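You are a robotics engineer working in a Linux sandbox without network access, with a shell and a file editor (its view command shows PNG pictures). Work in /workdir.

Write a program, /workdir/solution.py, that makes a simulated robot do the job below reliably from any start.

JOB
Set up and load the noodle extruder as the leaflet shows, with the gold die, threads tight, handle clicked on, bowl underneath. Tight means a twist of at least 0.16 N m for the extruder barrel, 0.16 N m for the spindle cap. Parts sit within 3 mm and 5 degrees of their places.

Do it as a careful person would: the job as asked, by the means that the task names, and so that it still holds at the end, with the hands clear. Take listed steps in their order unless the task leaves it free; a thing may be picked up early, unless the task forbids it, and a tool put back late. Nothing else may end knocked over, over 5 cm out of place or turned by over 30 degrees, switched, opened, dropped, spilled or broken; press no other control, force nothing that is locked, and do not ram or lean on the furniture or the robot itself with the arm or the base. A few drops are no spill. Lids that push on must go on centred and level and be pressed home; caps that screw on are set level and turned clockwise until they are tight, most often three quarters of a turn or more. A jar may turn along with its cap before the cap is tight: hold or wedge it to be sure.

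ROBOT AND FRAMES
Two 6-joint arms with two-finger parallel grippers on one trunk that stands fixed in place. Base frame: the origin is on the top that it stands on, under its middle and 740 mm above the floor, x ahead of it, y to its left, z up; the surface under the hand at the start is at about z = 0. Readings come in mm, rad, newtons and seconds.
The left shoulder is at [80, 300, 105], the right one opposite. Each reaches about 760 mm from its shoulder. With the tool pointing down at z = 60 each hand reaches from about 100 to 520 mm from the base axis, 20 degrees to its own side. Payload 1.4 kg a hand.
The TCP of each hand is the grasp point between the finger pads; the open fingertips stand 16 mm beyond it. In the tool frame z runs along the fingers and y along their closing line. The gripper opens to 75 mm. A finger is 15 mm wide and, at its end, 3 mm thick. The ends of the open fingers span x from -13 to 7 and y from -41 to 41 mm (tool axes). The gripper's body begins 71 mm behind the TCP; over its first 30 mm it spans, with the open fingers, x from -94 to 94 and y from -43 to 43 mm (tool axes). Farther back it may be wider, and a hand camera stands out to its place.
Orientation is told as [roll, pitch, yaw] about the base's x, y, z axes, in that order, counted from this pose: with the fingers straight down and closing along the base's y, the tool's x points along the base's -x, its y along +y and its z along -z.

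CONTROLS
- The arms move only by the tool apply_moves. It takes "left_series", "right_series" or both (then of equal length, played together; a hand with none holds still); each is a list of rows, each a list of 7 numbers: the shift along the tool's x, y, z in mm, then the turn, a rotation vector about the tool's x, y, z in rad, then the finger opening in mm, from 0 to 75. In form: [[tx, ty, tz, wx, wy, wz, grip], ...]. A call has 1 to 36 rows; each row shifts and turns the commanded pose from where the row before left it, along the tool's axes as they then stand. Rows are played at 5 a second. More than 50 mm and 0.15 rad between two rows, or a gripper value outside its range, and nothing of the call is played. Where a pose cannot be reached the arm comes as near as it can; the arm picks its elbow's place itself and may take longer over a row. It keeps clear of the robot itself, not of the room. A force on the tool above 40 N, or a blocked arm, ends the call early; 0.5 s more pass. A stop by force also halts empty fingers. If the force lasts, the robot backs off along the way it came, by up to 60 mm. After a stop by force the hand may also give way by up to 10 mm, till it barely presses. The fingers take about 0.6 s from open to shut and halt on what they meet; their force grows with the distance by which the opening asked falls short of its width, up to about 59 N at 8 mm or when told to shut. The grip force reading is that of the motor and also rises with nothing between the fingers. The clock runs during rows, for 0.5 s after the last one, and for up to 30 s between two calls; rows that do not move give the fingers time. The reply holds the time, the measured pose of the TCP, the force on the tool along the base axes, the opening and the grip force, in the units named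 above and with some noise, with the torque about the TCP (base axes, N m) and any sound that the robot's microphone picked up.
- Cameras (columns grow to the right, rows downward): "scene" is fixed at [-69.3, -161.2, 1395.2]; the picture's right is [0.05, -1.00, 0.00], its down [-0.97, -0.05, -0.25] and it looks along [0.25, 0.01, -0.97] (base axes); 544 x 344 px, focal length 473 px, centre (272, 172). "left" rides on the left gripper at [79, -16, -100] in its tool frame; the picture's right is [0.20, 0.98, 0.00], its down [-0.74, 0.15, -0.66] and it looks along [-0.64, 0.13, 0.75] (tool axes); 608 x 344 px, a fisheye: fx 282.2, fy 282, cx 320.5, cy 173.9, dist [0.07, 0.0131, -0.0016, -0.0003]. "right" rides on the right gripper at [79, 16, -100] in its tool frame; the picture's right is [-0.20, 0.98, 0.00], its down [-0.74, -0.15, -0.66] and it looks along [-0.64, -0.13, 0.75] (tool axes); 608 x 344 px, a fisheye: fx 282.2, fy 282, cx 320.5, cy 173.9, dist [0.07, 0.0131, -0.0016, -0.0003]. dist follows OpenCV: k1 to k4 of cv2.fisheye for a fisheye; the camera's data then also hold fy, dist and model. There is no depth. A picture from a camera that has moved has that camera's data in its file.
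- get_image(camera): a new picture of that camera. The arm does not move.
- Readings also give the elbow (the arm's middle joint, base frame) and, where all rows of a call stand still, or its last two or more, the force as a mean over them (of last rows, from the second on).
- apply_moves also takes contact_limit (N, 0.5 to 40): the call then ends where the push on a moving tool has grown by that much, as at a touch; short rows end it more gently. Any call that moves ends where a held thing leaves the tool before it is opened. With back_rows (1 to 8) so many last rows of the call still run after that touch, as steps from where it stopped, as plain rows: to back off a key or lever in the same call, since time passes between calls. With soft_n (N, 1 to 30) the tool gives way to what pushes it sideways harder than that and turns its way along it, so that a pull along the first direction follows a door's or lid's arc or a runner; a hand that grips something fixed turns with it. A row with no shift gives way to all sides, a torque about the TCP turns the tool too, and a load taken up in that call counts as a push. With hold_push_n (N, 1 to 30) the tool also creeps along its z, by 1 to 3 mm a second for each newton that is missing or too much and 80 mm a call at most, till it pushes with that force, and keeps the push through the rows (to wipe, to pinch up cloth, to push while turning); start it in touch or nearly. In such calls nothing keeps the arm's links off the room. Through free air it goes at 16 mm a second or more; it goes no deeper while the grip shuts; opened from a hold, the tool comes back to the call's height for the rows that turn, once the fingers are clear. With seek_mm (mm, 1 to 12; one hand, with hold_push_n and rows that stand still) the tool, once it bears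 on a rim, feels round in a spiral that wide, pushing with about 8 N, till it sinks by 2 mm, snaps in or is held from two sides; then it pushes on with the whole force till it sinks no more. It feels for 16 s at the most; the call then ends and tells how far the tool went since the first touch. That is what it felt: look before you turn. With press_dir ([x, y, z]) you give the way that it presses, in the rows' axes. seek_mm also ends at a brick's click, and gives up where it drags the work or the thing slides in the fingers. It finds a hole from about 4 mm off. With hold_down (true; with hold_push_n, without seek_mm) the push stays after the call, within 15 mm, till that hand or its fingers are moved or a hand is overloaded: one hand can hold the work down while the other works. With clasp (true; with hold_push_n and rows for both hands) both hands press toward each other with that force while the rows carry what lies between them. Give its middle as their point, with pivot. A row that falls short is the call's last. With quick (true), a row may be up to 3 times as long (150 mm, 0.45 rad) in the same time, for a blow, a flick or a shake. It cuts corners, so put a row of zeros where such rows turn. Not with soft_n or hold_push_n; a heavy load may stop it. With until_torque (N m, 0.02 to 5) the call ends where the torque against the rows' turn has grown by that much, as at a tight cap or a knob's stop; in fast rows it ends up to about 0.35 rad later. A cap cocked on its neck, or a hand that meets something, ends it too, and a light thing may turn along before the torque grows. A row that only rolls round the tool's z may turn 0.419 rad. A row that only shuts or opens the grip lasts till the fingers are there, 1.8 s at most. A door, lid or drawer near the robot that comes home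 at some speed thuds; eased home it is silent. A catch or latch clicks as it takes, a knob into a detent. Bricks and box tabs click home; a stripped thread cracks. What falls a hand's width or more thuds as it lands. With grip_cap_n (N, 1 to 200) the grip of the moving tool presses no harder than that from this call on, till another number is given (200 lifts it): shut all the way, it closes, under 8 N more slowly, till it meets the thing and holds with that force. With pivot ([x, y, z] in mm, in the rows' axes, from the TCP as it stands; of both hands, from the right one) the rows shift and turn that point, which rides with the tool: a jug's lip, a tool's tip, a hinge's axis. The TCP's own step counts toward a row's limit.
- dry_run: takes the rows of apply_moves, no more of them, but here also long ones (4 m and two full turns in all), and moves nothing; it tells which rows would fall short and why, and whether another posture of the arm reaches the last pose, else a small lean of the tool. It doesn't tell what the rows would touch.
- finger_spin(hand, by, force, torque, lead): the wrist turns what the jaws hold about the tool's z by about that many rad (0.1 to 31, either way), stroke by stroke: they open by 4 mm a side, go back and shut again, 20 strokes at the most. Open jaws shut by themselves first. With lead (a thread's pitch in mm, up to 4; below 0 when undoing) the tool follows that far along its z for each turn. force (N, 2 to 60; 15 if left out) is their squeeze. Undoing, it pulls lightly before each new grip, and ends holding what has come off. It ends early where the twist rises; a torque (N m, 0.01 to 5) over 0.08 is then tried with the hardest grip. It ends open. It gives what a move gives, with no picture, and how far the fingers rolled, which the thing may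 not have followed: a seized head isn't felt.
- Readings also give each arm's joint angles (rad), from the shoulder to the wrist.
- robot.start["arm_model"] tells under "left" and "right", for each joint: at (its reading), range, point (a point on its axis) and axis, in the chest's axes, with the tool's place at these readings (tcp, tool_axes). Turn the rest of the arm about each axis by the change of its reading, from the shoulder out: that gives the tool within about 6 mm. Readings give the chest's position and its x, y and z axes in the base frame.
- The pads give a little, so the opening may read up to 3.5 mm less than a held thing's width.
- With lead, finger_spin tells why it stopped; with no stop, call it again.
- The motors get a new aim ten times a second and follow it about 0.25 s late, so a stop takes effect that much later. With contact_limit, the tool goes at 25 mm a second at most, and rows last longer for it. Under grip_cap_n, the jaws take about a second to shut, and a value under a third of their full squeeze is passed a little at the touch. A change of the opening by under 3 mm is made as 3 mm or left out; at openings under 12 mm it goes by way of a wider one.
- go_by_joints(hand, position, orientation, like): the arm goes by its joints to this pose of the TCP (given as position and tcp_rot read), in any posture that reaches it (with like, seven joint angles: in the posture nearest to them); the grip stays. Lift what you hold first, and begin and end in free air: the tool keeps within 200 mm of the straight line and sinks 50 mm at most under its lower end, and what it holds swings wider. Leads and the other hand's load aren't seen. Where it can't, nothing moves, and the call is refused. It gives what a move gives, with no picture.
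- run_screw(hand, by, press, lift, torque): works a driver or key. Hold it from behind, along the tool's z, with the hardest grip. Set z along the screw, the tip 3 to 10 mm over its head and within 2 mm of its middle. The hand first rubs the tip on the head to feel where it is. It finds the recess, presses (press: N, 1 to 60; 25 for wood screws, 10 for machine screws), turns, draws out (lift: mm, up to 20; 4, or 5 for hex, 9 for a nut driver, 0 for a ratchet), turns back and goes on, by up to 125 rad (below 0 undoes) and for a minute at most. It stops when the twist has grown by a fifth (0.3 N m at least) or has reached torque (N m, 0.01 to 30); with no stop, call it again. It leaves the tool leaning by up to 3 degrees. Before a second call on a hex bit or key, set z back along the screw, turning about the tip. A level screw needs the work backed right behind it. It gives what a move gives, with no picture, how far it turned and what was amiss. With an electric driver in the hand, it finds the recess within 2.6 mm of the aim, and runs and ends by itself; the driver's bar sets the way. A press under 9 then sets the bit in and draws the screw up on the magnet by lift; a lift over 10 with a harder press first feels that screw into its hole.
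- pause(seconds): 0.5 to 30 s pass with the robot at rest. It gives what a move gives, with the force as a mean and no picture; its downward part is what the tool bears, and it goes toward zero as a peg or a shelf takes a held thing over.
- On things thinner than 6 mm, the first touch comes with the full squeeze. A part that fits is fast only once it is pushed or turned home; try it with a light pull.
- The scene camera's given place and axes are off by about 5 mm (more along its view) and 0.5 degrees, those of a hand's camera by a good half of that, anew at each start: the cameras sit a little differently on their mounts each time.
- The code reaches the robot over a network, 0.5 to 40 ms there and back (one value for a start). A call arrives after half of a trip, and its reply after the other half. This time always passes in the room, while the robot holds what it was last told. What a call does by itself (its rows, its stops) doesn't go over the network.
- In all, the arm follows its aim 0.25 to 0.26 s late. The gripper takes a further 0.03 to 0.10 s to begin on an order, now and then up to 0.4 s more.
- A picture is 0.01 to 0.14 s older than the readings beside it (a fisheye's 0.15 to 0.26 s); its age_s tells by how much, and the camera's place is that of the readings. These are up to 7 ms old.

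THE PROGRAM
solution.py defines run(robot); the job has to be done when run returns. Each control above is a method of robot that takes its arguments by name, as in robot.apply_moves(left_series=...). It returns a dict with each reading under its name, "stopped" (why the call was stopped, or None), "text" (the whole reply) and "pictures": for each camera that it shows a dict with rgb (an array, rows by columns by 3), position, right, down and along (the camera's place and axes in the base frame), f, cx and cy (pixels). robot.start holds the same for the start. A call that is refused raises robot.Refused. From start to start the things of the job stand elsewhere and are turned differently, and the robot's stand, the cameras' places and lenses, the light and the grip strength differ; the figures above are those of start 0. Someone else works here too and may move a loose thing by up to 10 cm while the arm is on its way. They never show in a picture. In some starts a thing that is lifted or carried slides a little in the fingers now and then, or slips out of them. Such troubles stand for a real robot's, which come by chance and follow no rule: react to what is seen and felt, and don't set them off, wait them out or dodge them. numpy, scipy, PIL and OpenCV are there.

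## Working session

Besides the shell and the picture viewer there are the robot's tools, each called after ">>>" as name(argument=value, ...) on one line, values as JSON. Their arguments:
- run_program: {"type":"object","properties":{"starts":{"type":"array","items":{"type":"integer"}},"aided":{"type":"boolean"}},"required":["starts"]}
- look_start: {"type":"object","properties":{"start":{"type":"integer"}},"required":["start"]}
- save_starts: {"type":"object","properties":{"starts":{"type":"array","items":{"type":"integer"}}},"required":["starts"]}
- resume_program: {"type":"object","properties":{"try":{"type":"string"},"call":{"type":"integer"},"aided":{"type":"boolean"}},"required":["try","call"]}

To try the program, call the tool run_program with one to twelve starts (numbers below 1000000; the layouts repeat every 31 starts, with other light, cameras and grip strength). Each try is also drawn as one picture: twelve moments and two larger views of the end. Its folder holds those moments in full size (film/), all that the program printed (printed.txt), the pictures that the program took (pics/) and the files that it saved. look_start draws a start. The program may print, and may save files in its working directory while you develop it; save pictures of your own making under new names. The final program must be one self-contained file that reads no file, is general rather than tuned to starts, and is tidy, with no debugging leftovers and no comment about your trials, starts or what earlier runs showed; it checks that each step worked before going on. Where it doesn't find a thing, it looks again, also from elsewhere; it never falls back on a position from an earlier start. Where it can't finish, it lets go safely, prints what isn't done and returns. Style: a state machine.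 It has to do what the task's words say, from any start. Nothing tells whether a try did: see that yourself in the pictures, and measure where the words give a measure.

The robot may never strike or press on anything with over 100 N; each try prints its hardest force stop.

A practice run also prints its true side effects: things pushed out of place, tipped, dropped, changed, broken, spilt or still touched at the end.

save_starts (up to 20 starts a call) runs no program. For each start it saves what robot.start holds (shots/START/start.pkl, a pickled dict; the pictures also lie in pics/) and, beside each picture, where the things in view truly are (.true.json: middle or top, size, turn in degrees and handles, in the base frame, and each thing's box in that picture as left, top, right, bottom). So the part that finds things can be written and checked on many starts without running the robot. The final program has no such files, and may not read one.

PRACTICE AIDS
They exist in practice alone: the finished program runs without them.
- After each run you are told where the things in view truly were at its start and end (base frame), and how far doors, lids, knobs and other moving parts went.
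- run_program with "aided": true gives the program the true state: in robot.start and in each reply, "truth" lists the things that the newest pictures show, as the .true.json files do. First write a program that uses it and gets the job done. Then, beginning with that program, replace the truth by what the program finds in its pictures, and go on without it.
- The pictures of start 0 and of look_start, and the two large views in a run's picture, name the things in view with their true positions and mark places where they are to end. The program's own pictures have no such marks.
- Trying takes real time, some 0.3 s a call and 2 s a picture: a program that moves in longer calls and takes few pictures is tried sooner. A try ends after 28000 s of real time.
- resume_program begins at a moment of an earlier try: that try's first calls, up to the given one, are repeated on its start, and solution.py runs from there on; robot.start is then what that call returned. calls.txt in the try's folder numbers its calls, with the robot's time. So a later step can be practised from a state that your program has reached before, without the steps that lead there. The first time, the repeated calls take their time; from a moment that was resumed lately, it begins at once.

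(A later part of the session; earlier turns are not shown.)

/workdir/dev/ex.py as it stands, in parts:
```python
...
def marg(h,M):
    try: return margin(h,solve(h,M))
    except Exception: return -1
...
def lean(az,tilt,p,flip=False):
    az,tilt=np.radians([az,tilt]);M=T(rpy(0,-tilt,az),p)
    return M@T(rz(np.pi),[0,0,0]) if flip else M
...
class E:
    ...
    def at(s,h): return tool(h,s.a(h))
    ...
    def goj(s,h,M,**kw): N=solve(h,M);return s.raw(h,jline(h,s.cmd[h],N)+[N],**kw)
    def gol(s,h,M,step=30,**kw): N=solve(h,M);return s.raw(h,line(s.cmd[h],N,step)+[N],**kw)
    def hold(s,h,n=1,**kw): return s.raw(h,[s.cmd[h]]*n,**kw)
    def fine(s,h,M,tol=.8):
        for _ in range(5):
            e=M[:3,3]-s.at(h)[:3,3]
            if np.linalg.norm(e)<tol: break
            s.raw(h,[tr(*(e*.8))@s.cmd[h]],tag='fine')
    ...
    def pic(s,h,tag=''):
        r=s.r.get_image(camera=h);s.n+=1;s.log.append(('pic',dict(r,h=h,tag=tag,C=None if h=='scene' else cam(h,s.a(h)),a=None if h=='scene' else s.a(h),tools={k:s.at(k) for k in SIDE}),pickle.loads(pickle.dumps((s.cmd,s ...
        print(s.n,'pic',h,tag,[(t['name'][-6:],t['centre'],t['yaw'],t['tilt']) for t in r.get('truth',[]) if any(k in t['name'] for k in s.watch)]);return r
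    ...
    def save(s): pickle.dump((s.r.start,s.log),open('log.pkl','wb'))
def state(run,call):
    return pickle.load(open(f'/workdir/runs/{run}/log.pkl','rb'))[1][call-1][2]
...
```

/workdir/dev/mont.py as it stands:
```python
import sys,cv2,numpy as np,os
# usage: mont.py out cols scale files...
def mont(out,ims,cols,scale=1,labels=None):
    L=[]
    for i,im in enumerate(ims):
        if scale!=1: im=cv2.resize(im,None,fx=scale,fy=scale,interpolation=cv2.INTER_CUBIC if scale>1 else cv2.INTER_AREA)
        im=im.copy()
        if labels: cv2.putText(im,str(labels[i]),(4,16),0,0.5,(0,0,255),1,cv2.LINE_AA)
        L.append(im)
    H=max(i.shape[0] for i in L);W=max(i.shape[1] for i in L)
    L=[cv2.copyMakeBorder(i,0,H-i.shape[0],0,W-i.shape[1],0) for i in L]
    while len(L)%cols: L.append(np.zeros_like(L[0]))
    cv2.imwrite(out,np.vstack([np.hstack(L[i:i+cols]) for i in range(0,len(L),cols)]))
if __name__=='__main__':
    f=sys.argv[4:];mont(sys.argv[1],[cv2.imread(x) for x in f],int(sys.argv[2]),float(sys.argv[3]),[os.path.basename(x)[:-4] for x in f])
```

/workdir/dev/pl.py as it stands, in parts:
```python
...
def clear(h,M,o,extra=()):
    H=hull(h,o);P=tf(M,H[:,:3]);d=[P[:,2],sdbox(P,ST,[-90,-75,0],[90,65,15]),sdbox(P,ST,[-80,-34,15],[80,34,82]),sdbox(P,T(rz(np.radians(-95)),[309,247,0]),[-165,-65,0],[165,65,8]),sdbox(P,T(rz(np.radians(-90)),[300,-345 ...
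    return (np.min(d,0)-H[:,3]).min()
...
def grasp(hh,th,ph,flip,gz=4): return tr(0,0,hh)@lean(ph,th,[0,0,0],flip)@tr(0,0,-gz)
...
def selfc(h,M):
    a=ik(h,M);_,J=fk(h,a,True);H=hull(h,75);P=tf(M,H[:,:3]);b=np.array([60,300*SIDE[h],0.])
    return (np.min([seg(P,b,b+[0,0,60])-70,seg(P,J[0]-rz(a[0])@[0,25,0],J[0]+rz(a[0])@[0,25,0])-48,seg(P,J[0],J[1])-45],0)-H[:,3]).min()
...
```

View /workdir/view/a.png

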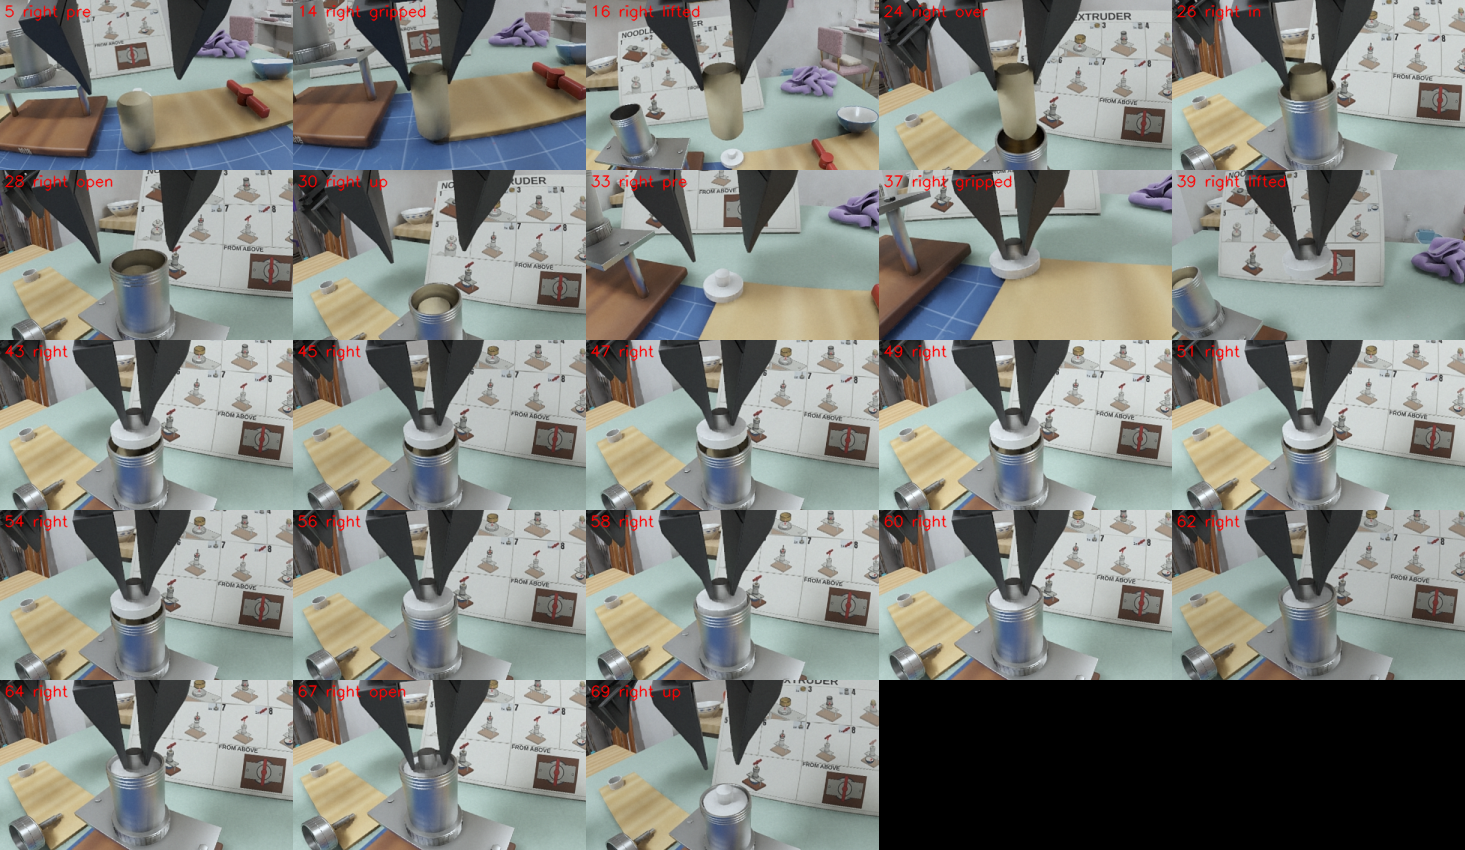

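```bash
cd /workdir; ls; ls dev runs; wc -l dev/*.py; cat dev/ex.py; cat dev/pl.py; cat solution.py
```

```text
dev
pics
runs
shots
solution.py
start0
view
dev:
W0.pkl
__pycache__
cal.py
cal2.py
ex.py
f1.py
f2.py
f3.py
fiterr.py
kin.py
m1.pkl
m2.py
m3.py
meas.py
mont.py
mot.py
pl.py
sfm.py
sfm0.pkl
sfm0b.pkl
show.py
vis.py
x0.pkl

runs:
002_start1
004_start0
005_start0
006_start0
007_start0
008_start0
009_start0
010_start0
011_start0
012_start0
013_start0
014_start0
015_start0
016_start0
017_start0
  114 dev/cal.py
   23 dev/cal2.py
   88 dev/ex.py
   23 dev/f1.py
   14 dev/f2.py
   49 dev/f3.py
   34 dev/fiterr.py
   43 dev/kin.py
   14 dev/m2.py
   32 dev/m3.py
   40 dev/meas.py
   15 dev/mont.py
   66 dev/mot.py
   39 dev/pl.py
   88 dev/sfm.py
    9 dev/show.py
   90 dev/vis.py
  781 total
# experiment harness for start 0 with the offline calibration
import sys,pickle;sys.path.insert(0,'/workdir/dev')
import cal2
from cal import *
import os
if not os.path.exists('/workdir/dev/x0.pkl'):
    pickle.dump(pickle.load(open('/workdir/dev/sfm0b.pkl','rb'))[2],open('/workdir/dev/x0.pkl','wb'))
X0=pickle.load(open('/workdir/dev/x0.pkl','rb'));W0=pickle.load(open('/workdir/dev/W0.pkl','rb'))
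def mount(h):
    p=X0[:46] if h=='left' else X0[46:];return CAM[h]@T(rv(p[9:12]),p[6:9])
def cam(h,a): return W0@cal2.campose(X0,dict(h=h,a=a,dir=np.zeros(6)))[0]
def tool(h,a): return cam(h,a)@inv(mount(h))
def solve(h,M):
    N=M.copy()
    for _ in range(5):
        a=ik(h,N)
        if a is None: raise Exception('unreachable')
        N=N@inv(tool(h,a))@M
    return N
def marg(h,M):
    try: return margin(h,solve(h,M))
    except Exception: return -1
def frame(z,y,p):
    z=np.array(z,float);z/=np.linalg.norm(z);y=np.array(y,float);y-=z*(y@z);y/=np.linalg.norm(y);return T(np.c_[np.cross(y,z),y,z],p)
def lean(az,tilt,p,flip=False):
    az,tilt=np.radians([az,tilt]);M=T(rpy(0,-tilt,az),p)
    return M@T(rz(np.pi),[0,0,0]) if flip else M
def spin(M,c,a): return T(rz(a),np.array(c)-rz(a)@np.array(c))@M
class E:
    def __init__(s,robot,state=None):
        sys.stdout=open('out.txt','w',buffering=1)
        s.r=robot;s.last=robot.start;s.cmd={h:reading(robot.start,h) for h in SIDE};s.grip={h:75. for h in SIDE};s.log=[];s.n=0
        if state: s.cmd,s.grip=state
    def a(s,h): return canon(h,s.last[h+'_joint angles'])
    def at(s,h): return tool(h,s.a(h))
    def note(s,tag,r,h):
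        s.last=r;s.n+=1;s.log.append((tag,dict(r),pickle.loads(pickle.dumps((s.cmd,s.grip)))))
        M=s.at(h);R=reading(r,h)
        print(s.n,tag,h[0],'t%.0f'%r['time'],'at',M[:3,3].round(1),'e',(R[:3,3]-s.cmd[h][:3,3]).round(1),np.degrees(lg(R[:3,:3]@s.cmd[h][:3,:3].T)).round(1),'F',np.round(r.get(h+'_mean force',r[h+'_force']),1),'T',r[h+'_torque'],'w',r[h+'_grip_width'],r[h+'_grip_force'],r['stopped'] or '',' | '.join(l for l in r['text'].split('\n') if not l.startswith(('time:','left_','right_','chest','left joints','right joints'))))
    def raw(s,h,poses,grip=None,tag='mv',**kw):
        if grip is not None: s.grip[h]=grip
        for i in range(0,len(poses),36):
            r=s.r.apply_moves(**{h+'_series':rows_for(poses[i:i+36],s.cmd[h],s.grip[h])},**kw)
            s.cmd[h]=poses[i:i+36][-1];s.note(tag,r,h)
            if r['stopped']: break
        return r
    def goj(s,h,M,**kw): N=solve(h,M);return s.raw(h,jline(h,s.cmd[h],N)+[N],**kw)
    def gol(s,h,M,step=30,**kw): N=solve(h,M);return s.raw(h,line(s.cmd[h],N,step)+[N],**kw)
    def hold(s,h,n=1,**kw): return s.raw(h,[s.cmd[h]]*n,**kw)
    def fine(s,h,M,tol=.8):
        for _ in range(5):
            e=M[:3,3]-s.at(h)[:3,3]
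            if np.linalg.norm(e)<tol: break
            s.raw(h,[tr(*(e*.8))@s.cmd[h]],tag='fine')
    def sync(s,h,M):
        N=solve(h,M);r=s.r.go_by_joints(hand=h,position=list(map(float,N[:3,3])),orientation=list(map(float,Ro.from_matrix(N[:3,:3]@DOWN).as_euler('xyz'))))
        s.cmd[h]=N;s.note('sync',r,h);return r
    def pic(s,h,tag=''):
        r=s.r.get_image(camera=h);s.n+=1;s.log.append(('pic',dict(r,h=h,tag=tag,C=None if h=='scene' else cam(h,s.a(h)),a=None if h=='scene' else s.a(h),tools={k:s.at(k) for k in SIDE}),pickle.loads(pickle.dumps((s.cmd,s.grip)))))
        print(s.n,'pic',h,tag,[(t['name'][-6:],t['centre'],t['yaw'],t['tilt']) for t in r.get('truth',[]) if any(k in t['name'] for k in s.watch)]);return r
    watch=()
    def save(s): pickle.dump((s.r.start,s.log),open('log.pkl','wb'))
def state(run,call):
    return pickle.load(open(f'/workdir/runs/{run}/log.pkl','rb'))[1][call-1][2]
def fine2(s,h,M,tol=.7,pt=(0,0,20),w=(1,1,.3),n=8,d=np.radians(.22)):
    N=solve(h,M);at=ik(h,N)
    for _ in range(n):
        a=s.a(h);err=at-a;e=(tf(M,pt)-tf(s.at(h),pt))*w
        if np.linalg.norm(e)<tol and np.abs(err).max()<np.radians(.6): return True
        c=ik(h,s.cmd[h]);sg=np.sign(err);mv=np.abs(err)>np.radians([.06,.08,.08,.12,.12,.3])
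        c=np.where(mv,at+sg*np.clip((c-a)*sg,d*.5,np.radians(.8)),a+.5*(c-a))
        s.raw(h,[fk(h,c)],tag='fine');print('      ',np.degrees(at-s.a(h)).round(2),np.degrees(c-s.a(h)).round(2),(tf(M,pt)-tf(s.at(h),pt)).round(1))
E.fine=fine2
def fine3(s,h,M,tol=.8,pt=(0,0,20),w=(1,1,.3),n=6,gain=.8):
    for _ in range(n):
        A=s.at(h);e=tf(M,pt)-tf(A,pt);r=lg(M[:3,:3]@A[:3,:3].T)
        if np.linalg.norm(e*w)<tol and np.linalg.norm(r)<.012: return True
        c=tf(s.cmd[h],pt);R=rv(r*.6);s.raw(h,[T(R,c-R@c+e*gain)@s.cmd[h]],tag='fine')
E.fine=fine3
def logof(run): return pickle.load(open(f'/workdir/runs/{run}/log.pkl','rb'))[1]
def tool_at(run,n,h): return tool(h,canon(h,logof(run)[n-1][1][h+'_joint angles']))
def truth(e,name,h='left'):
    e.watch=(name,);r=e.pic(h);t=[t for t in r['truth'] if name in t['name']];return t[0] if t else None
def servo(e,h,name,goal,n=5):
    for k in range(n):
        t=truth(e,name,h);d=np.array(goal,float)-t['centre']
        if np.abs(d[:2]).max()<.6 and abs(d[2])<1.6: break
        e.raw(h,[tr(*(np.clip(d,-4,4)*.7))@e.cmd[h]],tag='fine')
from ex import *
def hull(h,o):
    P=[]
    for s in (-1,1):
        for x,dy,z,r in [(4,1.5,14,2),(-5,1.5,14,2),(2,3,0,4),(-14,3,0,4),(0,6,-17,7),(-28,5,-17,6),(-4,11,-38,11),(-30,11,-40,11),(-55,11,-46,11),(-85,12,-55,13),(-5,12,-54,13)]: P.append((x,s*(o/2+dy),z,r))
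        P+=[(x,s*30,-74,15) for x in (-82,-44,-6)]
    P+=[(x,0,-74,15) for x in (-82,-44,-6)]+[(-44,0,z,31) for z in (-105,-135,-165,-190)]+[(88,-18*SIDE[h],-110,22),(45,-9*SIDE[h],-120,14),(10,0,-122,14)]
    return np.array(P,float)
def sdbox(P,M,lo,hi):
    q=np.abs(tf(inv(M),P)-(np.add(lo,hi))/2)-np.subtract(hi,lo)/2;return np.linalg.norm(np.maximum(q,0),axis=1)+np.minimum(q.max(1),0)
def sdcyl(P,M,r,z0,z1):
    p=tf(inv(M),P);q=np.c_[np.hypot(p[:,0],p[:,1])-r,np.abs(p[:,2]-(z0+z1)/2)-(z1-z0)/2];return np.linalg.norm(np.maximum(q,0),axis=1)+np.minimum(q.max(1),0)
ST=T(rz(np.radians(-90.8)),[305,-34.1,0])
def clear(h,M,o,extra=()):
    H=hull(h,o);P=tf(M,H[:,:3]);d=[P[:,2],sdbox(P,ST,[-90,-75,0],[90,65,15]),sdbox(P,ST,[-80,-34,15],[80,34,82]),sdbox(P,T(rz(np.radians(-95)),[309,247,0]),[-165,-65,0],[165,65,8]),sdbox(P,T(rz(np.radians(-90)),[300,-345,0]),[-165,-65,0],[165,65,8])]+[sdcyl(P,*x) for x in extra]
    return (np.min(d,0)-H[:,3]).min()
def axpose(c,ax,h):
    z=np.array(ax,float);z/=np.linalg.norm(z);y=np.cross([0,0,1.],z);y/=np.linalg.norm(y);return T(np.c_[np.cross(y,z),y,z],np.array(c)-z*h/2)
def grasp(hh,th,ph,flip,gz=4): return tr(0,0,hh)@lean(ph,th,[0,0,0],flip)@tr(0,0,-gz)
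BAR=axpose([355,121,36],[-.08,1,-.09],78);CAP=axpose([241,127,24],[.96,.08,-.26],92)
if 0:
  for name,M,hh,zg,ex in (('bar',BAR,55,81.4+8,[(CAP,29,0,27),(CAP,5,0,92),(tr(439,204,0),22,0,0)]),('cap',CAP,14,155,[])):
    print(name)
    for th in (30,45,60,70,80):
      for flip in (0,1):
        g=lambda ph:M@grasp(hh,th,ph,flip)
        pk=[(ph,round(clear('left',g(ph),75,ex))) for ph in range(-60,61,10) if marg('left',g(ph))>.05 and clear('left',g(ph),75,ex)>2]
        pl=''.join('#' if marg('left',P)>.05 and clear('left',P,70)>4 else '.' for az in range(-180,180,10) for P in [tr(305,-34.1,zg)@grasp(hh,th,az,flip)])
        print(th,flip,pl,pk)
def seg(P,a,b):
    t=np.clip((P-a)@(b-a)/((b-a)@(b-a)),0,1);return np.linalg.norm(P-a-t[:,None]*(b-a),axis=1)
def selfc(h,M):
    a=ik(h,M);_,J=fk(h,a,True);H=hull(h,75);P=tf(M,H[:,:3]);b=np.array([60,300*SIDE[h],0.])
    return (np.min([seg(P,b,b+[0,0,60])-70,seg(P,J[0]-rz(a[0])@[0,25,0],J[0]+rz(a[0])@[0,25,0])-48,seg(P,J[0],J[1])-45],0)-H[:,3]).min()
def best(h,f,angles,o=75,extra=()):
    def sc(a):
        Ms=f(a);m=min(marg(h,M) for M in Ms)
        return -99 if m<.03 else min(m*100,*[selfc(h,M) for M in Ms],*[clear(h,M,o,extra) for M in Ms])+m
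    a=max(angles,key=sc);print('best',a,sc(a));return a
import sys;sys.path.insert(0,'/workdir/dev')
from pl import *
def run(robot):
    e=E(robot,state('014_start0',37))
    try:
        L,R='left','right';ring=np.array([305.2,-34.3,0]);rad=np.radians;A=range(-180,180,10)
        e.gol(L,e.at(L)@tr(0,0,-35));e.goj(L,lean(0,30,[330,260,200]))
        e.watch=('dough r',);g=grasp(52,32,0,0,8);D=lambda a:T(rz(rad(a)),[247,-182,8]);D=D(best(R,lambda a:[D(a)@g,D(a)@g@tr(0,0,-50),tr(0,0,170)@D(a)@g],A));G=D@g
        e.goj(R,tr(0,0,60)@G@tr(0,0,-50));e.gol(R,G@tr(0,0,-50));e.pic(R,'pre');e.gol(R,G,step=15);e.fine(R,G,w=(1,1,1),tol=1.2,pt=(0,0,8))
        e.hold(R,1,grip=0,grip_cap_n=4);e.hold(R,4);e.pic(R,'gripped');g=inv(D)@e.at(R)
        e.gol(R,tr(0,0,170)@G);e.pic(R,'lifted');P=lambda z:T(rz(.8),ring+[0,0,z])@g
        e.goj(R,P(178));e.gol(R,P(166));e.fine(R,P(166),pt=inv(g)[:3,3]);e.pic(R,'over');e.gol(R,P(118),step=8);e.pic(R,'in')
        e.hold(R,3,grip=60);e.pic(R,'open');e.gol(R,tr(0,0,40)@e.at(R));e.pic(R,'up')
        e.watch=('piston',);g=grasp(18,25,0,0,11);D=T(rz(.5),[346,-182,8]);G=D@g
        e.goj(R,tr(0,0,160)@G,grip=45);e.gol(R,G@tr(0,0,-50));e.pic(R,'pre');e.gol(R,G,step=15);e.fine(R,G,w=(1,1,1),tol=1.2,pt=(0,0,8))
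        e.hold(R,1,grip=0,grip_cap_n=20);e.pic(R,'gripped');g=inv(D)@e.at(R)
        e.gol(R,tr(0,0,170)@G);e.pic(R,'lifted');P=lambda z:T(rz(.8),ring+[0,0,z])@g
        e.goj(R,P(178));e.gol(R,P(164));e.fine(R,P(164),pt=inv(g)[:3,3]);servo(e,R,'piston',[305,-34,174])
        for k in range(6): e.raw(R,[tr(0,0,-3.5)@e.cmd[R]]);truth(e,'piston',R)
        e.sync(R,e.at(R));e.hold(R,2,grip=24);e.pic(R,'open');e.gol(R,tr(0,0,40)@e.at(R));e.watch=('piston','dough r');e.pic(R,'up')
    finally: e.save()
```

```bash
cd /workdir; cat dev/kin.py dev/mot.py dev/vis.py dev/show.py
```

```text
import numpy as np
from scipy.spatial.transform import Rotation as Ro
np.set_printoptions(precision=3,suppress=True,linewidth=200)
SIDE={'left':1.0,'right':-1.0}
DOWN=np.diag([-1.,1.,-1.])
def rx(a): c,s=np.cos(a),np.sin(a); return np.array([[1,0,0],[0,c,-s],[0,s,c]])
def ry(a): c,s=np.cos(a),np.sin(a); return np.array([[c,0,s],[0,1,0],[-s,0,c]])
def rz(a): c,s=np.cos(a),np.sin(a); return np.array([[c,-s,0],[s,c,0],[0,0,1]])
def rv(v): return Ro.from_rotvec(v).as_matrix()
def lg(R): return Ro.from_matrix(R).as_rotvec()
def T(R,p):
    M=np.eye(4);M[:3,:3]=R;M[:3,3]=p;return M
def inv(M): return T(M[:3,:3].T,-M[:3,:3].T@M[:3,3])
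def rpy(r,p,y): return rz(y)@ry(p)@rx(r)@DOWN
LO=np.array([-2.58,-1.536,0.035,-1.536,-1.536,-2.059]);HI=np.array([2.58,2.059,3.054,1.536,1.536,2.059])
def canon(h,q):
    s=SIDE[h];return np.array([-s*q[0],q[1],q[3],q[4],s*(q[5]-np.pi/2),s*q[6]])
def raw(h,a):
    s=SIDE[h];return [-s*a[0],a[1],0.,a[2],a[3],s*a[4]+np.pi/2,s*a[5]]
def fk(h,a,full=False):
    R=rz(a[0]);p0=np.array([60,300*SIDE[h],105.])+R@[20,0,0]
    R=R@ry(a[1]);p1=p0+R@[0,0,264.]
    R=R@ry(a[2]-np.pi/2);p2=p1+R@[245,0,60.]
    R=R@ry(a[3]-np.pi/2);p3=p2+R@[0,0,-74.]
    R=R@rx(a[4])@rz(a[5])@DOWN;p=p3+R@[44,0,166.3]
    return (T(R,p),[p0,p1,p2,p3]) if full else T(R,p)
def ik(h,M):
    R,p=M[:3,:3],M[:3,3]
    w=p-R@[44,0,166.3]-[60,300*SIDE[h],105.]
    a1=np.arctan2(w[1],w[0]);Rl=rz(-a1)@R@DOWN;u=Rl[:,2]
    a5=-np.arcsin(np.clip(u[1],-1,1));pit=np.arctan2(u[0],u[2])
    B=(ry(pit)@rx(a5)).T@Rl;a6=np.arctan2(B[1,0],B[0,0])
    r=np.hypot(w[0],w[1])-20+74*np.sin(pit);z=w[2]+74*np.cos(pit)
    L=np.hypot(245,60);c=(r*r+z*z-264**2-L*L)/(2*264*L)
    if abs(c)>1: return None
    e=np.arccos(c);a2=np.arctan2(r,z)-np.arctan2(L*np.sin(e),264+L*c);a3=e+np.arctan2(60,245)
    return np.array([a1,a2,a3,pit+np.pi-a2-a3,a5,a6])
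def margin(h,M):
    a=ik(h,M)
    if a is None: return -1
    return min((a-LO).min(),(HI-a).min(),a[2]-0.5)
def reading(r,h): return T(rpy(*r[h+'_tcp_rot']),r[h+'_position'])
def camT(p): return T(np.array([p['right'],p['down'],p['along']]).T,p['position'])
from kin import *
import pickle, os
def rows_for(poses,start,grip):
    out=[];M=start
    for P in poses:
        D=inv(M)@P;out.append([*map(float,D[:3,3]),*map(float,lg(D[:3,:3])),float(grip)]);M=P
    return out
def line(A,B,step=40,ang=0.13):
    w=lg(A[:3,:3].T@B[:3,:3]);n=int(max(1,np.ceil(np.linalg.norm(B[:3,3]-A[:3,3])/step),np.ceil(np.linalg.norm(w)/ang)))
    return [T(A[:3,:3]@rv(w*k/n),A[:3,3]+(B[:3,3]-A[:3,3])*k/n) for k in range(1,n+1)]
def jline(h,A,B,step=45,ang=0.14):
    a,b=ik(h,A),ik(h,B)
    for n in range(1,200):
        P=[A]+[fk(h,a+(b-a)*k/n) for k in range(1,n+1)]
        if all(np.linalg.norm(p[:3,3]-q[:3,3])<step and np.linalg.norm(lg(p[:3,:3].T@q[:3,:3]))<ang for p,q in zip(P,P[1:])): return P[1:]
class Bot:
    def __init__(s,robot):
        s.r=robot;s.last=robot.start;s.cmd={h:reading(robot.start,h) for h in SIDE};s.grip={h:75. for h in SIDE};s.log=[]
    def note(s,tag,r,h=None):
        s.last=r
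        s.log.append((tag,{k:v for k,v in r.items()},{h:s.cmd[h].copy() for h in SIDE}))
        if h:
            M=reading(r,h);print(tag,h,'t%.1f'%r['time'],'err',M[:3,3]-s.cmd[h][:3,3],np.degrees(lg(M[:3,:3]@s.cmd[h][:3,:3].T)),'dq',np.degrees(canon(h,r[h+'_joint angles'])-ik(h,s.cmd[h])).round(1),'F',r[h+'_force'],'Tq',r[h+'_torque'],'w',r[h+'_grip_width'],r[h+'_grip_force'],r['stopped'],list(r.get('pictures',{})))
    def play(s,h,poses,grip=None,tag='mv',**kw):
        if grip is not None: s.grip[h]=grip
        for i in range(0,len(poses),36):
            r=s.r.apply_moves(**{h+'_series':rows_for(poses[i:i+36],s.cmd[h],s.grip[h])},**kw)
            s.cmd[h]=poses[i:i+36][-1];s.note(tag,r,h)
            if r['stopped']: print(r['text']);break
        return r
    def goj(s,h,M,**kw): return s.play(h,jline(h,s.cmd[h],M)+[M],**kw)
    def gol(s,h,M,step=40,**kw): return s.play(h,line(s.cmd[h],M,step)+[M],**kw)
    def sync(s,h,M):
        r=s.r.go_by_joints(hand=h,position=list(map(float,M[:3,3])),orientation=list(map(float,Ro.from_matrix(M[:3,:3]@DOWN).as_euler('xyz'))))
        s.cmd[h]=M;s.note('sync',r,h);return r
    def pic(s,h):
        r=s.r.get_image(camera=h);s.note('pic',r);return r
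    def save(s): pickle.dump((s.r.start,s.log),open('log.pkl','wb'))
CAM={'left':T(np.array([[0.2025,-0.7386,-0.6430],[0.9793,0.1523,0.1335],[-0.0007,-0.6567,0.7541]]),[79,-16,-100.2]),
     'right':T(np.array([[-0.2025,-0.7386,-0.6430],[0.9793,-0.1523,-0.1335],[0.0007,-0.6567,0.7541]]),[79,16,-100.2])}
for h in CAM: CAM[h][:3,:3]=Ro.from_matrix(CAM[h][:3,:3]).as_matrix()
HULL=np.array([[0,41,16],[0,-41,16],[-94,43,-71],[-94,-43,-71],[94,43,-71],[94,-43,-71],[100,0,-100],[-44,0,-166]])
def rand_view(h,target,dmin,dmax,rng,zmin=110,xmax=470):
    for _ in range(200000):
        a=rng.uniform(LO+0.06,HI-0.06)
        a[0]=rng.uniform(-1.5,1.5);a[1]=rng.uniform(-0.6,1.2);a[2]=rng.uniform(0.9,2.6);a[3]=rng.uniform(0.3,1.48);a[4]=rng.uniform(-.9,.9)
        M=fk(h,a);C=M@CAM[h];v=(inv(C)@[*target,1])[:3];d=np.linalg.norm(v)
        if not(dmin<d<dmax) or v[2]<0: continue
        if not(-0.45<v[1]/v[2]<-0.15 and abs(v[0]/v[2])<0.5): continue
        P=HULL@M[:3,:3].T+M[:3,3]
        if P[:,2].min()<zmin or P[:,0].max()>xmax+0.5*P[:,2].min() or P[:,0].min()<130 or (P[:,1]*SIDE[h]).min()<-150: continue
        return M
def proj(pic,C,X):
    v=(np.asarray(X,float)-C[:3,3])@C[:3,:3]
    if pic.get('model')!='fisheye': return np.stack([pic['cx']+pic['f']*v[...,0]/v[...,2],pic['cy']+pic['f']*v[...,1]/v[...,2]],-1)
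    r=np.hypot(v[...,0],v[...,1])+1e-12;th=np.arctan2(r,v[...,2]);k=pic['dist'];t2=th*th
    s=th*(1+t2*(k[0]+t2*(k[1]+t2*(k[2]+t2*k[3]))))/r
    return np.stack([pic['cx']+pic['f']*s*v[...,0],pic['cy']+pic['fy']*s*v[...,1]],-1)
def unproj(pic,uv):
    uv=np.asarray(uv,float);x=(uv[...,0]-pic['cx'])/pic['f'];y=(uv[...,1]-pic['cy'])/pic.get('fy',pic['f'])
    if pic.get('model')!='fisheye':
        v=np.stack([x,y,np.ones_like(x)],-1);return v/np.linalg.norm(v,axis=-1,keepdims=True)
    r=np.hypot(x,y)+1e-12;th=r.copy();k=pic['dist']
    for _ in range(8):
        t2=th*th;th=r/(1+t2*(k[0]+t2*(k[1]+t2*(k[2]+t2*k[3]))))
    return np.stack([np.sin(th)*x/r,np.sin(th)*y/r,np.cos(th)],-1)
from mot import *
import cv2
def skew(v):
    S=np.zeros(v.shape[:-1]+(3,3));S[...,0,1]=-v[...,2];S[...,0,2]=v[...,1];S[...,1,0]=v[...,2];S[...,1,2]=-v[...,0];S[...,2,0]=-v[...,1];S[...,2,1]=v[...,0];return S
def tf(M,X): return np.asarray(X,float)@M[:3,:3].T+M[:3,3]
class Lathe:
    def __init__(s,profile,rims=None,at=np.eye(4),outline=True):
        s.p=np.array(profile,float);s.at=at;s.outline=outline
        s.rims=[i for i in range(len(s.p)) if s.p[i,0]>0] if rims is None else rims
    def edges(s,eye,step):
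        e=tf(inv(s.at),eye);P=[];D=[];G=[]
        for i in s.rims:
            r,z=s.p[i];a=np.linspace(0,2*np.pi,max(12,int(6.28*r/step)),endpoint=False)
            P.append(np.c_[r*np.cos(a),r*np.sin(a),np.full(len(a),z)]);D.append(np.c_[-np.sin(a),np.cos(a),0*a]);G.append(np.full(len(a),i))
        rho,phi=np.hypot(e[0],e[1]),np.arctan2(e[1],e[0])
        for i,((r0,z0),(r1,z1)) in enumerate(zip(s.p,s.p[1:])):
            if z1<=z0 or not s.outline: continue
            c=((z1-z0)*r0-(r1-r0)*(z0-e[2]))/((z1-z0)*rho)
            if abs(c)>=1: continue
            n=max(1,int(np.hypot(r1-r0,z1-z0)/step));t=(np.arange(n)+.5)/n
            for a in (phi+np.arccos(c),phi-np.arccos(c)):
                A=np.array([r0*np.cos(a),r0*np.sin(a),z0]);B=np.array([r1*np.cos(a),r1*np.sin(a),z1])
                P.append(A+t[:,None]*(B-A));D.append(np.tile((B-A)/np.linalg.norm(B-A),(n,1)));G.append(np.full(n,100+i))
        if not P: return np.zeros((0,3)),np.zeros((0,3)),np.zeros(0)
        return tf(s.at,np.vstack(P)),np.vstack(D)@s.at[:3,:3].T,np.concatenate(G)
    def hides(s,eye,X):
        I=inv(s.at);e=tf(I,eye);d=tf(I,X)-e;far=1-1.5/np.linalg.norm(d,axis=1);hit=np.zeros(len(d),bool)
        with np.errstate(all='ignore'):
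            for (r0,z0),(r1,z1) in zip(s.p,s.p[1:]):
                if z0==z1:
                    t=(z0-e[2])/d[:,2];r=np.hypot(e[0]+t*d[:,0],e[1]+t*d[:,1]);hit|=(t>0)&(t<far)&(r>min(r0,r1))&(r<max(r0,r1));continue
                k=(r1-r0)/(z1-z0);re=r0+k*(e[2]-z0)
                a=d[:,0]**2+d[:,1]**2-(k*d[:,2])**2;b=e[0]*d[:,0]+e[1]*d[:,1]-re*k*d[:,2];c=e[0]**2+e[1]**2-re*re;q=np.sqrt(b*b-a*c)
                for t in ((-b-q)/a,(-b+q)/a):
                    z=e[2]+t*d[:,2];hit|=(t>0)&(t<far)&(z>min(z0,z1))&(z<max(z0,z1))
        return hit
class Box:
    def __init__(s,lo,hi,show=None): s.lo=np.array(lo,float);s.hi=np.array(hi,float);s.show=show
    def edges(s,eye,step):
        P=[];D=[];G=[];B=np.array([s.lo,s.hi])
        for k in range(3):
            i,j=(k+1)%3,(k+2)%3;L=s.hi[k]-s.lo[k];n=int(L/step)
            if n<2: continue
            for u in (0,1):
                for v in (0,1):
                    p=np.zeros((n,3));p[:,k]=s.lo[k]+(np.arange(n)+.5)*L/n;p[:,i]=B[u,i];p[:,j]=B[v,j]
                    P.append(p);D.append(np.tile(np.eye(3)[k],(n,1)));G.append(np.full(n,k*4+u*2+v))
        return np.vstack(P),np.vstack(D),np.concatenate(G)
    def hides(s,eye,X):
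        d=X-eye+1e-9;t0=(s.lo+.05-eye)/d;t1=(s.hi-.05-eye)/d;a=np.minimum(t0,t1).max(1);b=np.maximum(t0,t1).min(1)
        return (a<b)&(b>0)&(a<1)
def edges(parts,eye,step):
    E=[p.edges(eye,step) for p in parts];P=np.vstack([e[0] for e in E]);D=np.vstack([e[1] for e in E]);G=np.concatenate([e[2]+1000*i for i,e in enumerate(E)])
    ok=~np.any([p.hides(eye,P) for p in parts],0)
    return P[ok],D[ok],G[ok].astype(int)
def tr(x,y,z): return T(np.eye(3),[x,y,z])
def overlay(pic,C,things,zoom=4,box=None,step=1.5):
    im=pic['rgb'][:,:,::-1];U=[]
    for parts,M in things:
        P,D,G=edges(parts,tf(inv(M),C[:3,3]),step);U.append(proj(pic,C,tf(M,P)))
    U=np.vstack(U)
    if box is None:
        lo=np.clip(U.min(0)-10,0,[590,330]).astype(int);hi=np.clip(U.max(0)+10,lo+8,[608,344]).astype(int)
    else: lo,hi=np.array(box[:2]),np.array(box[2:])
    if zoom>20: zoom=zoom/max(hi-lo)
    im=cv2.resize(im[lo[1]:hi[1],lo[0]:hi[0]],None,fx=zoom,fy=zoom,interpolation=cv2.INTER_CUBIC)
    for u in (U-lo+.5)*zoom-.5: cv2.circle(im,(int(u[0]*8),int(u[1]*8)),7,(255,0,255),-1,cv2.LINE_AA,3)
    return im[::-1,::-1]
def lab(pic):
    if 'lab' not in pic: pic['lab']=cv2.cvtColor(pic['rgb'].astype(np.float32)/255,cv2.COLOR_RGB2Lab)*np.float32([1,1.5,1.5])
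    return pic['lab']
def search(pic,uv,tan,reach):
    """offset along the normal of the likeliest edge at each point, and its strength"""
    nrm=np.c_[-tan[:,1],tan[:,0]];n=int(np.ceil(reach*2))+2;s=np.arange(-n-1,n+2)*.5
    g=(uv[:,None,None]+s[:,None,None]*nrm[:,None,None]+np.array([-1.5,0,1.5])[:,None]*tan[:,None,None]).astype(np.float32).reshape(len(uv),-1,2)
    v=cv2.remap(lab(pic),g,None,cv2.INTER_CUBIC,borderMode=cv2.BORDER_REPLICATE).reshape(len(uv),len(s),3,3).mean(2)
    m=np.linalg.norm(v[:,2:]-v[:,:-2],axis=2);s=s[2:-2]
    a,b,c=m[:,:-2],m[:,1:-1],m[:,2:];peak=(b>=a)&(b>c)
    sc=np.where(peak,b/(b+4)*np.exp(-.5*(s/(.6*reach))**2),0);k=sc.argmax(1);i=np.arange(len(uv));a,b,c=a[i,k],b[i,k],c[i,k]
    return s[k]+.25*(a-c)/np.minimum(a-2*b+c,-1e-6),np.where(sc[i,k]>0,b,0),nrm
def measure(pic,C,mask,parts,M,reach,step=3,others=()):
    P,D,G=edges(parts,tf(inv(M),C[:3,3]),step);X=tf(M,P);uv=proj(pic,C,X)
    ok=(uv[:,0]>2)&(uv[:,0]<605)&(uv[:,1]>2)&(uv[:,1]<341);ok[ok]=mask[uv[ok,1].astype(int),uv[ok,0].astype(int)]>0
    for pp,MM in others:
        for p in pp: ok&=~p.hides(tf(inv(MM),C[:3,3]),tf(inv(MM),X))
    if ok.sum()<3: return None
    P,D,G,X,uv=P[ok],D[ok],G[ok],X[ok],uv[ok];t=proj(pic,C,X+.1*D@M[:3,:3].T)-uv;t/=np.linalg.norm(t,axis=1,keepdims=True)
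    off,st,nrm=search(pic,uv,t,reach)
    J=np.stack([((proj(pic,C,X+.1*e)-uv)*nrm).sum(1)*10 for e in np.eye(3)],1)
    return dict(X=X,P=P,G=G,off=off,st=st,J=J,uv=uv,nrm=nrm)
import sys,pickle,glob,numpy as np;sys.path.insert(0,'/workdir/dev')
from mont import mont
run=sorted(glob.glob('/workdir/runs/*'))[-1] if sys.argv[1]=='-' else glob.glob('/workdir/runs/'+sys.argv[1]+'*')[0]
st,log=pickle.load(open(run+'/log.pkl','rb'));ims=[];L=[]
want=list(map(int,sys.argv[4:]))
for i,(tag,r,c) in enumerate(log,1):
    if tag=='pic' and (not want or i in want):
        im=r['pictures'][r['h']]['rgb'][:,:,::-1];ims.append(im if r['h']=='scene' else im[::-1,::-1][60:,60:548]);L.append(f"{i} {r['h']} {r['tag']}")
mont('/workdir/view/a.png',ims,int(sys.argv[2]),float(sys.argv[3]),L)
```

```bash
cd /workdir; cat > solution.py <<'EOF'
import sys;sys.path.insert(0,'/workdir/dev')
from pl import *
def run(robot):
    e=E(robot,state('017_start0',69))
    try:
        L,R='left','right';ring=np.array([305.2,-34.3,0]);rad=np.radians;A=range(-180,180,10)
        e.goj(R,lean(0,30,[330,-300,200]),grip=75)
        e.watch=('cap',);g=grasp(14,72,0,0,4);D=CAP;G=D@g
        e.goj(L,tr(0,0,60)@G@tr(0,0,-50));e.gol(L,G@tr(0,0,-60));e.pic(L,'pre');e.gol(L,G,step=15);e.fine(L,G,w=(1,1,1),tol=1.2,pt=(0,0,4))
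        e.pic(L,'at');e.hold(L,1,grip=0,grip_cap_n=30);e.pic(L,'gripped');g=inv(D)@e.at(L)
        e.gol(L,tr(0,0,120)@G);e.pic(L,'lifted')
        P=lambda z,az=-20:T(rz(rad(az)),ring+[0,0,z])@g
        e.goj(L,tr(-10,80,0)@P(200));e.pic(L,'near');e.gol(L,P(185));e.fine(L,P(185),pt=inv(g)[:3,3]);e.pic(L,'over');
        e.watch=('cap','barrel');e.pic(R,'side')
    finally: e.save()
EOF
python3 -c "
import sys;sys.path.insert(0,'dev')
from pl import *
g=grasp(14,72,0,0,4);G=CAP@g;print(marg('left',G),clear('left',G,75),G)
for az in range(-120,30,10):
  P=T(rz(np.radians(az)),[305,-34,160])@g;print(az,round(marg('left',P),2),round(selfc('left',P)) if marg('left',P)>0 else '')
"
```

```text
0.26572487304731673 14.337669185680703 [[ -0.835  -0.083  -0.544 212.389]
 [ -0.07    0.997  -0.045 124.616]
 [  0.546   0.     -0.838  35.689]
 [  0.      0.      0.      1.   ]]
-120 0.29 197
-110 0.37 223
-100 0.51 222
-90 0.7 211
-80 0.8 198
-70 0.75 190
-60 0.72 184
-50 0.72 184
-40 0.75 188
-30 0.81 197
-20 0.7 208
-10 0.51 219
0 0.37 224
10 0.29 207
20 -0.11 
```

>>> resume_program(try="017_start0", call=332, aided=true)

```text
start 0: the program crashed; ended at 293 s after 6 calls; force stops 0; side effects: none; picture: runs/018_start0/film.png
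truly, at the start (base frame, mm): noodle extruder stand middle [300.0, -34.0, 47.0], turned -91.0 degrees; round hole die middle [439.0, 204.0, 11.0], turned -8.0 degrees; buckwheat dough roll middle [247.0, -182.0, 39.0], turned -46.0 degrees; extruder piston middle [346.0, -182.0, 20.0], turned -38.0 degrees; blue noodle bowl middle [382.0, -480.0, 23.0], turned 95.0 degrees; extruder barrel middle [355.0, 121.0, 36.0], turned 123.0 degrees; spindle cap middle [241.0, 127.0, 24.0], turned 49.0 degrees; spindle handle middle [300.0, -351.0, 19.0], turned -90.0 degrees; extruder parts board middle [309.0, 247.0, 4.0], turned -95.0 degrees; slotted die middle [311.0, 376.0, 19.0], turned -95.0 degrees; dough board middle [300.0, -345.0, 4.0], turned -90.0 degrees; noodle extruder leaflet middle [593.0, -61.0, 133.0], turned -82.0 degrees; purple towel middle [641.0, -490.0, 23.0], its own corners [[645.0, -409.0, 3.0], [530.0, -507.0, 9.0], [741.0, -549.0, 3.0], [609.0, -416.0, 48.0]], 27% lying open
truly, at the end (base frame, mm): noodle extruder stand middle [300.0, -34.0, 47.0], turned -91.0 degrees; extruder piston middle [306.0, -34.0, 158.0], turned -25.0 degrees; blue noodle bowl middle [382.0, -480.0, 23.0], turned 95.0 degrees; extruder barrel middle [305.0, -34.0, 120.0], turned 162.0 degrees; spindle cap middle [241.0, 127.0, 24.0], turned 49.0 degrees; spindle handle middle [300.0, -351.0, 19.0], turned -90.0 degrees; extruder parts board middle [309.0, 247.0, 4.0], turned -95.0 degrees; dough board middle [300.0, -345.0, 4.0], turned -90.0 degrees; slotted die middle [311.0, 376.0, 19.0], turned -95.0 degrees; noodle extruder leaflet middle [593.0, -61.0, 133.0], turned -82.0 degrees; purple towel middle [641.0, -490.0, 23.0], its own corners [[645.0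, -409.0, 3.0], [530.0, -507.0, 9.0], [741.0, -549.0, 3.0], [609.0, -416.0, 48.0]], 27% lying open
Traceback (most recent call last):
  File "solution.py", line 9, in run
    e.goj(L,tr(0,0,60)@G@tr(0,0,-50));e.gol(L,G@tr(0,0,-60));e.pic(L,'pre');e.gol(L,G,step=15);e.fine(L,G,w=(1,1,1),tol=1.2,pt=(0,0,4))
                                                                                               ~~~~~~^^^^^^^^^^^^^^^^^^^^^^^^^^^^^^^^^^
  File "/workdir/dev/ex.py", line 78, in fine3
    c=tf(s.cmd[h],pt);R=rv(r*.6);s.raw(h,[T(R,c-R@c+e*gain)@s.cmd[h]],tag='fine')
                                 ~~~~~^^^^^^^^^^^^^^^^^^^^^^^^^^^^^^^^^^^^^^^^^^^
  File "/workdir/dev/ex.py", line 43, in raw
    r=s.r.apply_moves(**{h+'_series':rows_for(poses[i:i+36],s.cmd[h],s.grip[h])},**kw)
Refused: row 1 steps farther than a row can; nothing moved
```

```bash
cd /workdir; cat runs/018_start0/out.txt; python3 dev/show.py - 2 1
```

```text
1 mv r t288 at [ 332.5 -299.3  200.3] e [2.3 0.8 0.5] [-0.2  0.2 -0.1] F [2.4 0.1 1.9] T [0.01, 0.01, -0.03] w 74.4 0.1  
2 mv l t290 at [266.3 161.7 143.6] e [28.9 34.8  7.5] [ -3.5 -17.9  -2.3] F [-0.9  2.  -0.1] T [0.0, -0.05, -0.01] w 74.8 0.0  left hand out of reach, approached as far as the arm can: row 7 (row 7: joint 4 at its end (1 is at the shoulder); short by 8.0 mm and 0.052 rad)
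3 mv l t292 at [285.6 155.3  97.3] e [42.2 27.9 12.5] [ -3.4 -17.8  -2.2] F [-0.4  0.3  0.7] T [0.03, 0.03, 0.0] w 74.8 0.1  
4 pic left pre [('le cap', [241.0, 127.0, 24.0], 49.0, 105)]
5 mv l t293 at [270.  151.8  40.1] e [60.  27.1  5.7] [ -3.3 -17.9  -2.4] F [1.  0.9 1.6] T [0.04, 0.02, -0.02] w 74.8 0.0  
```

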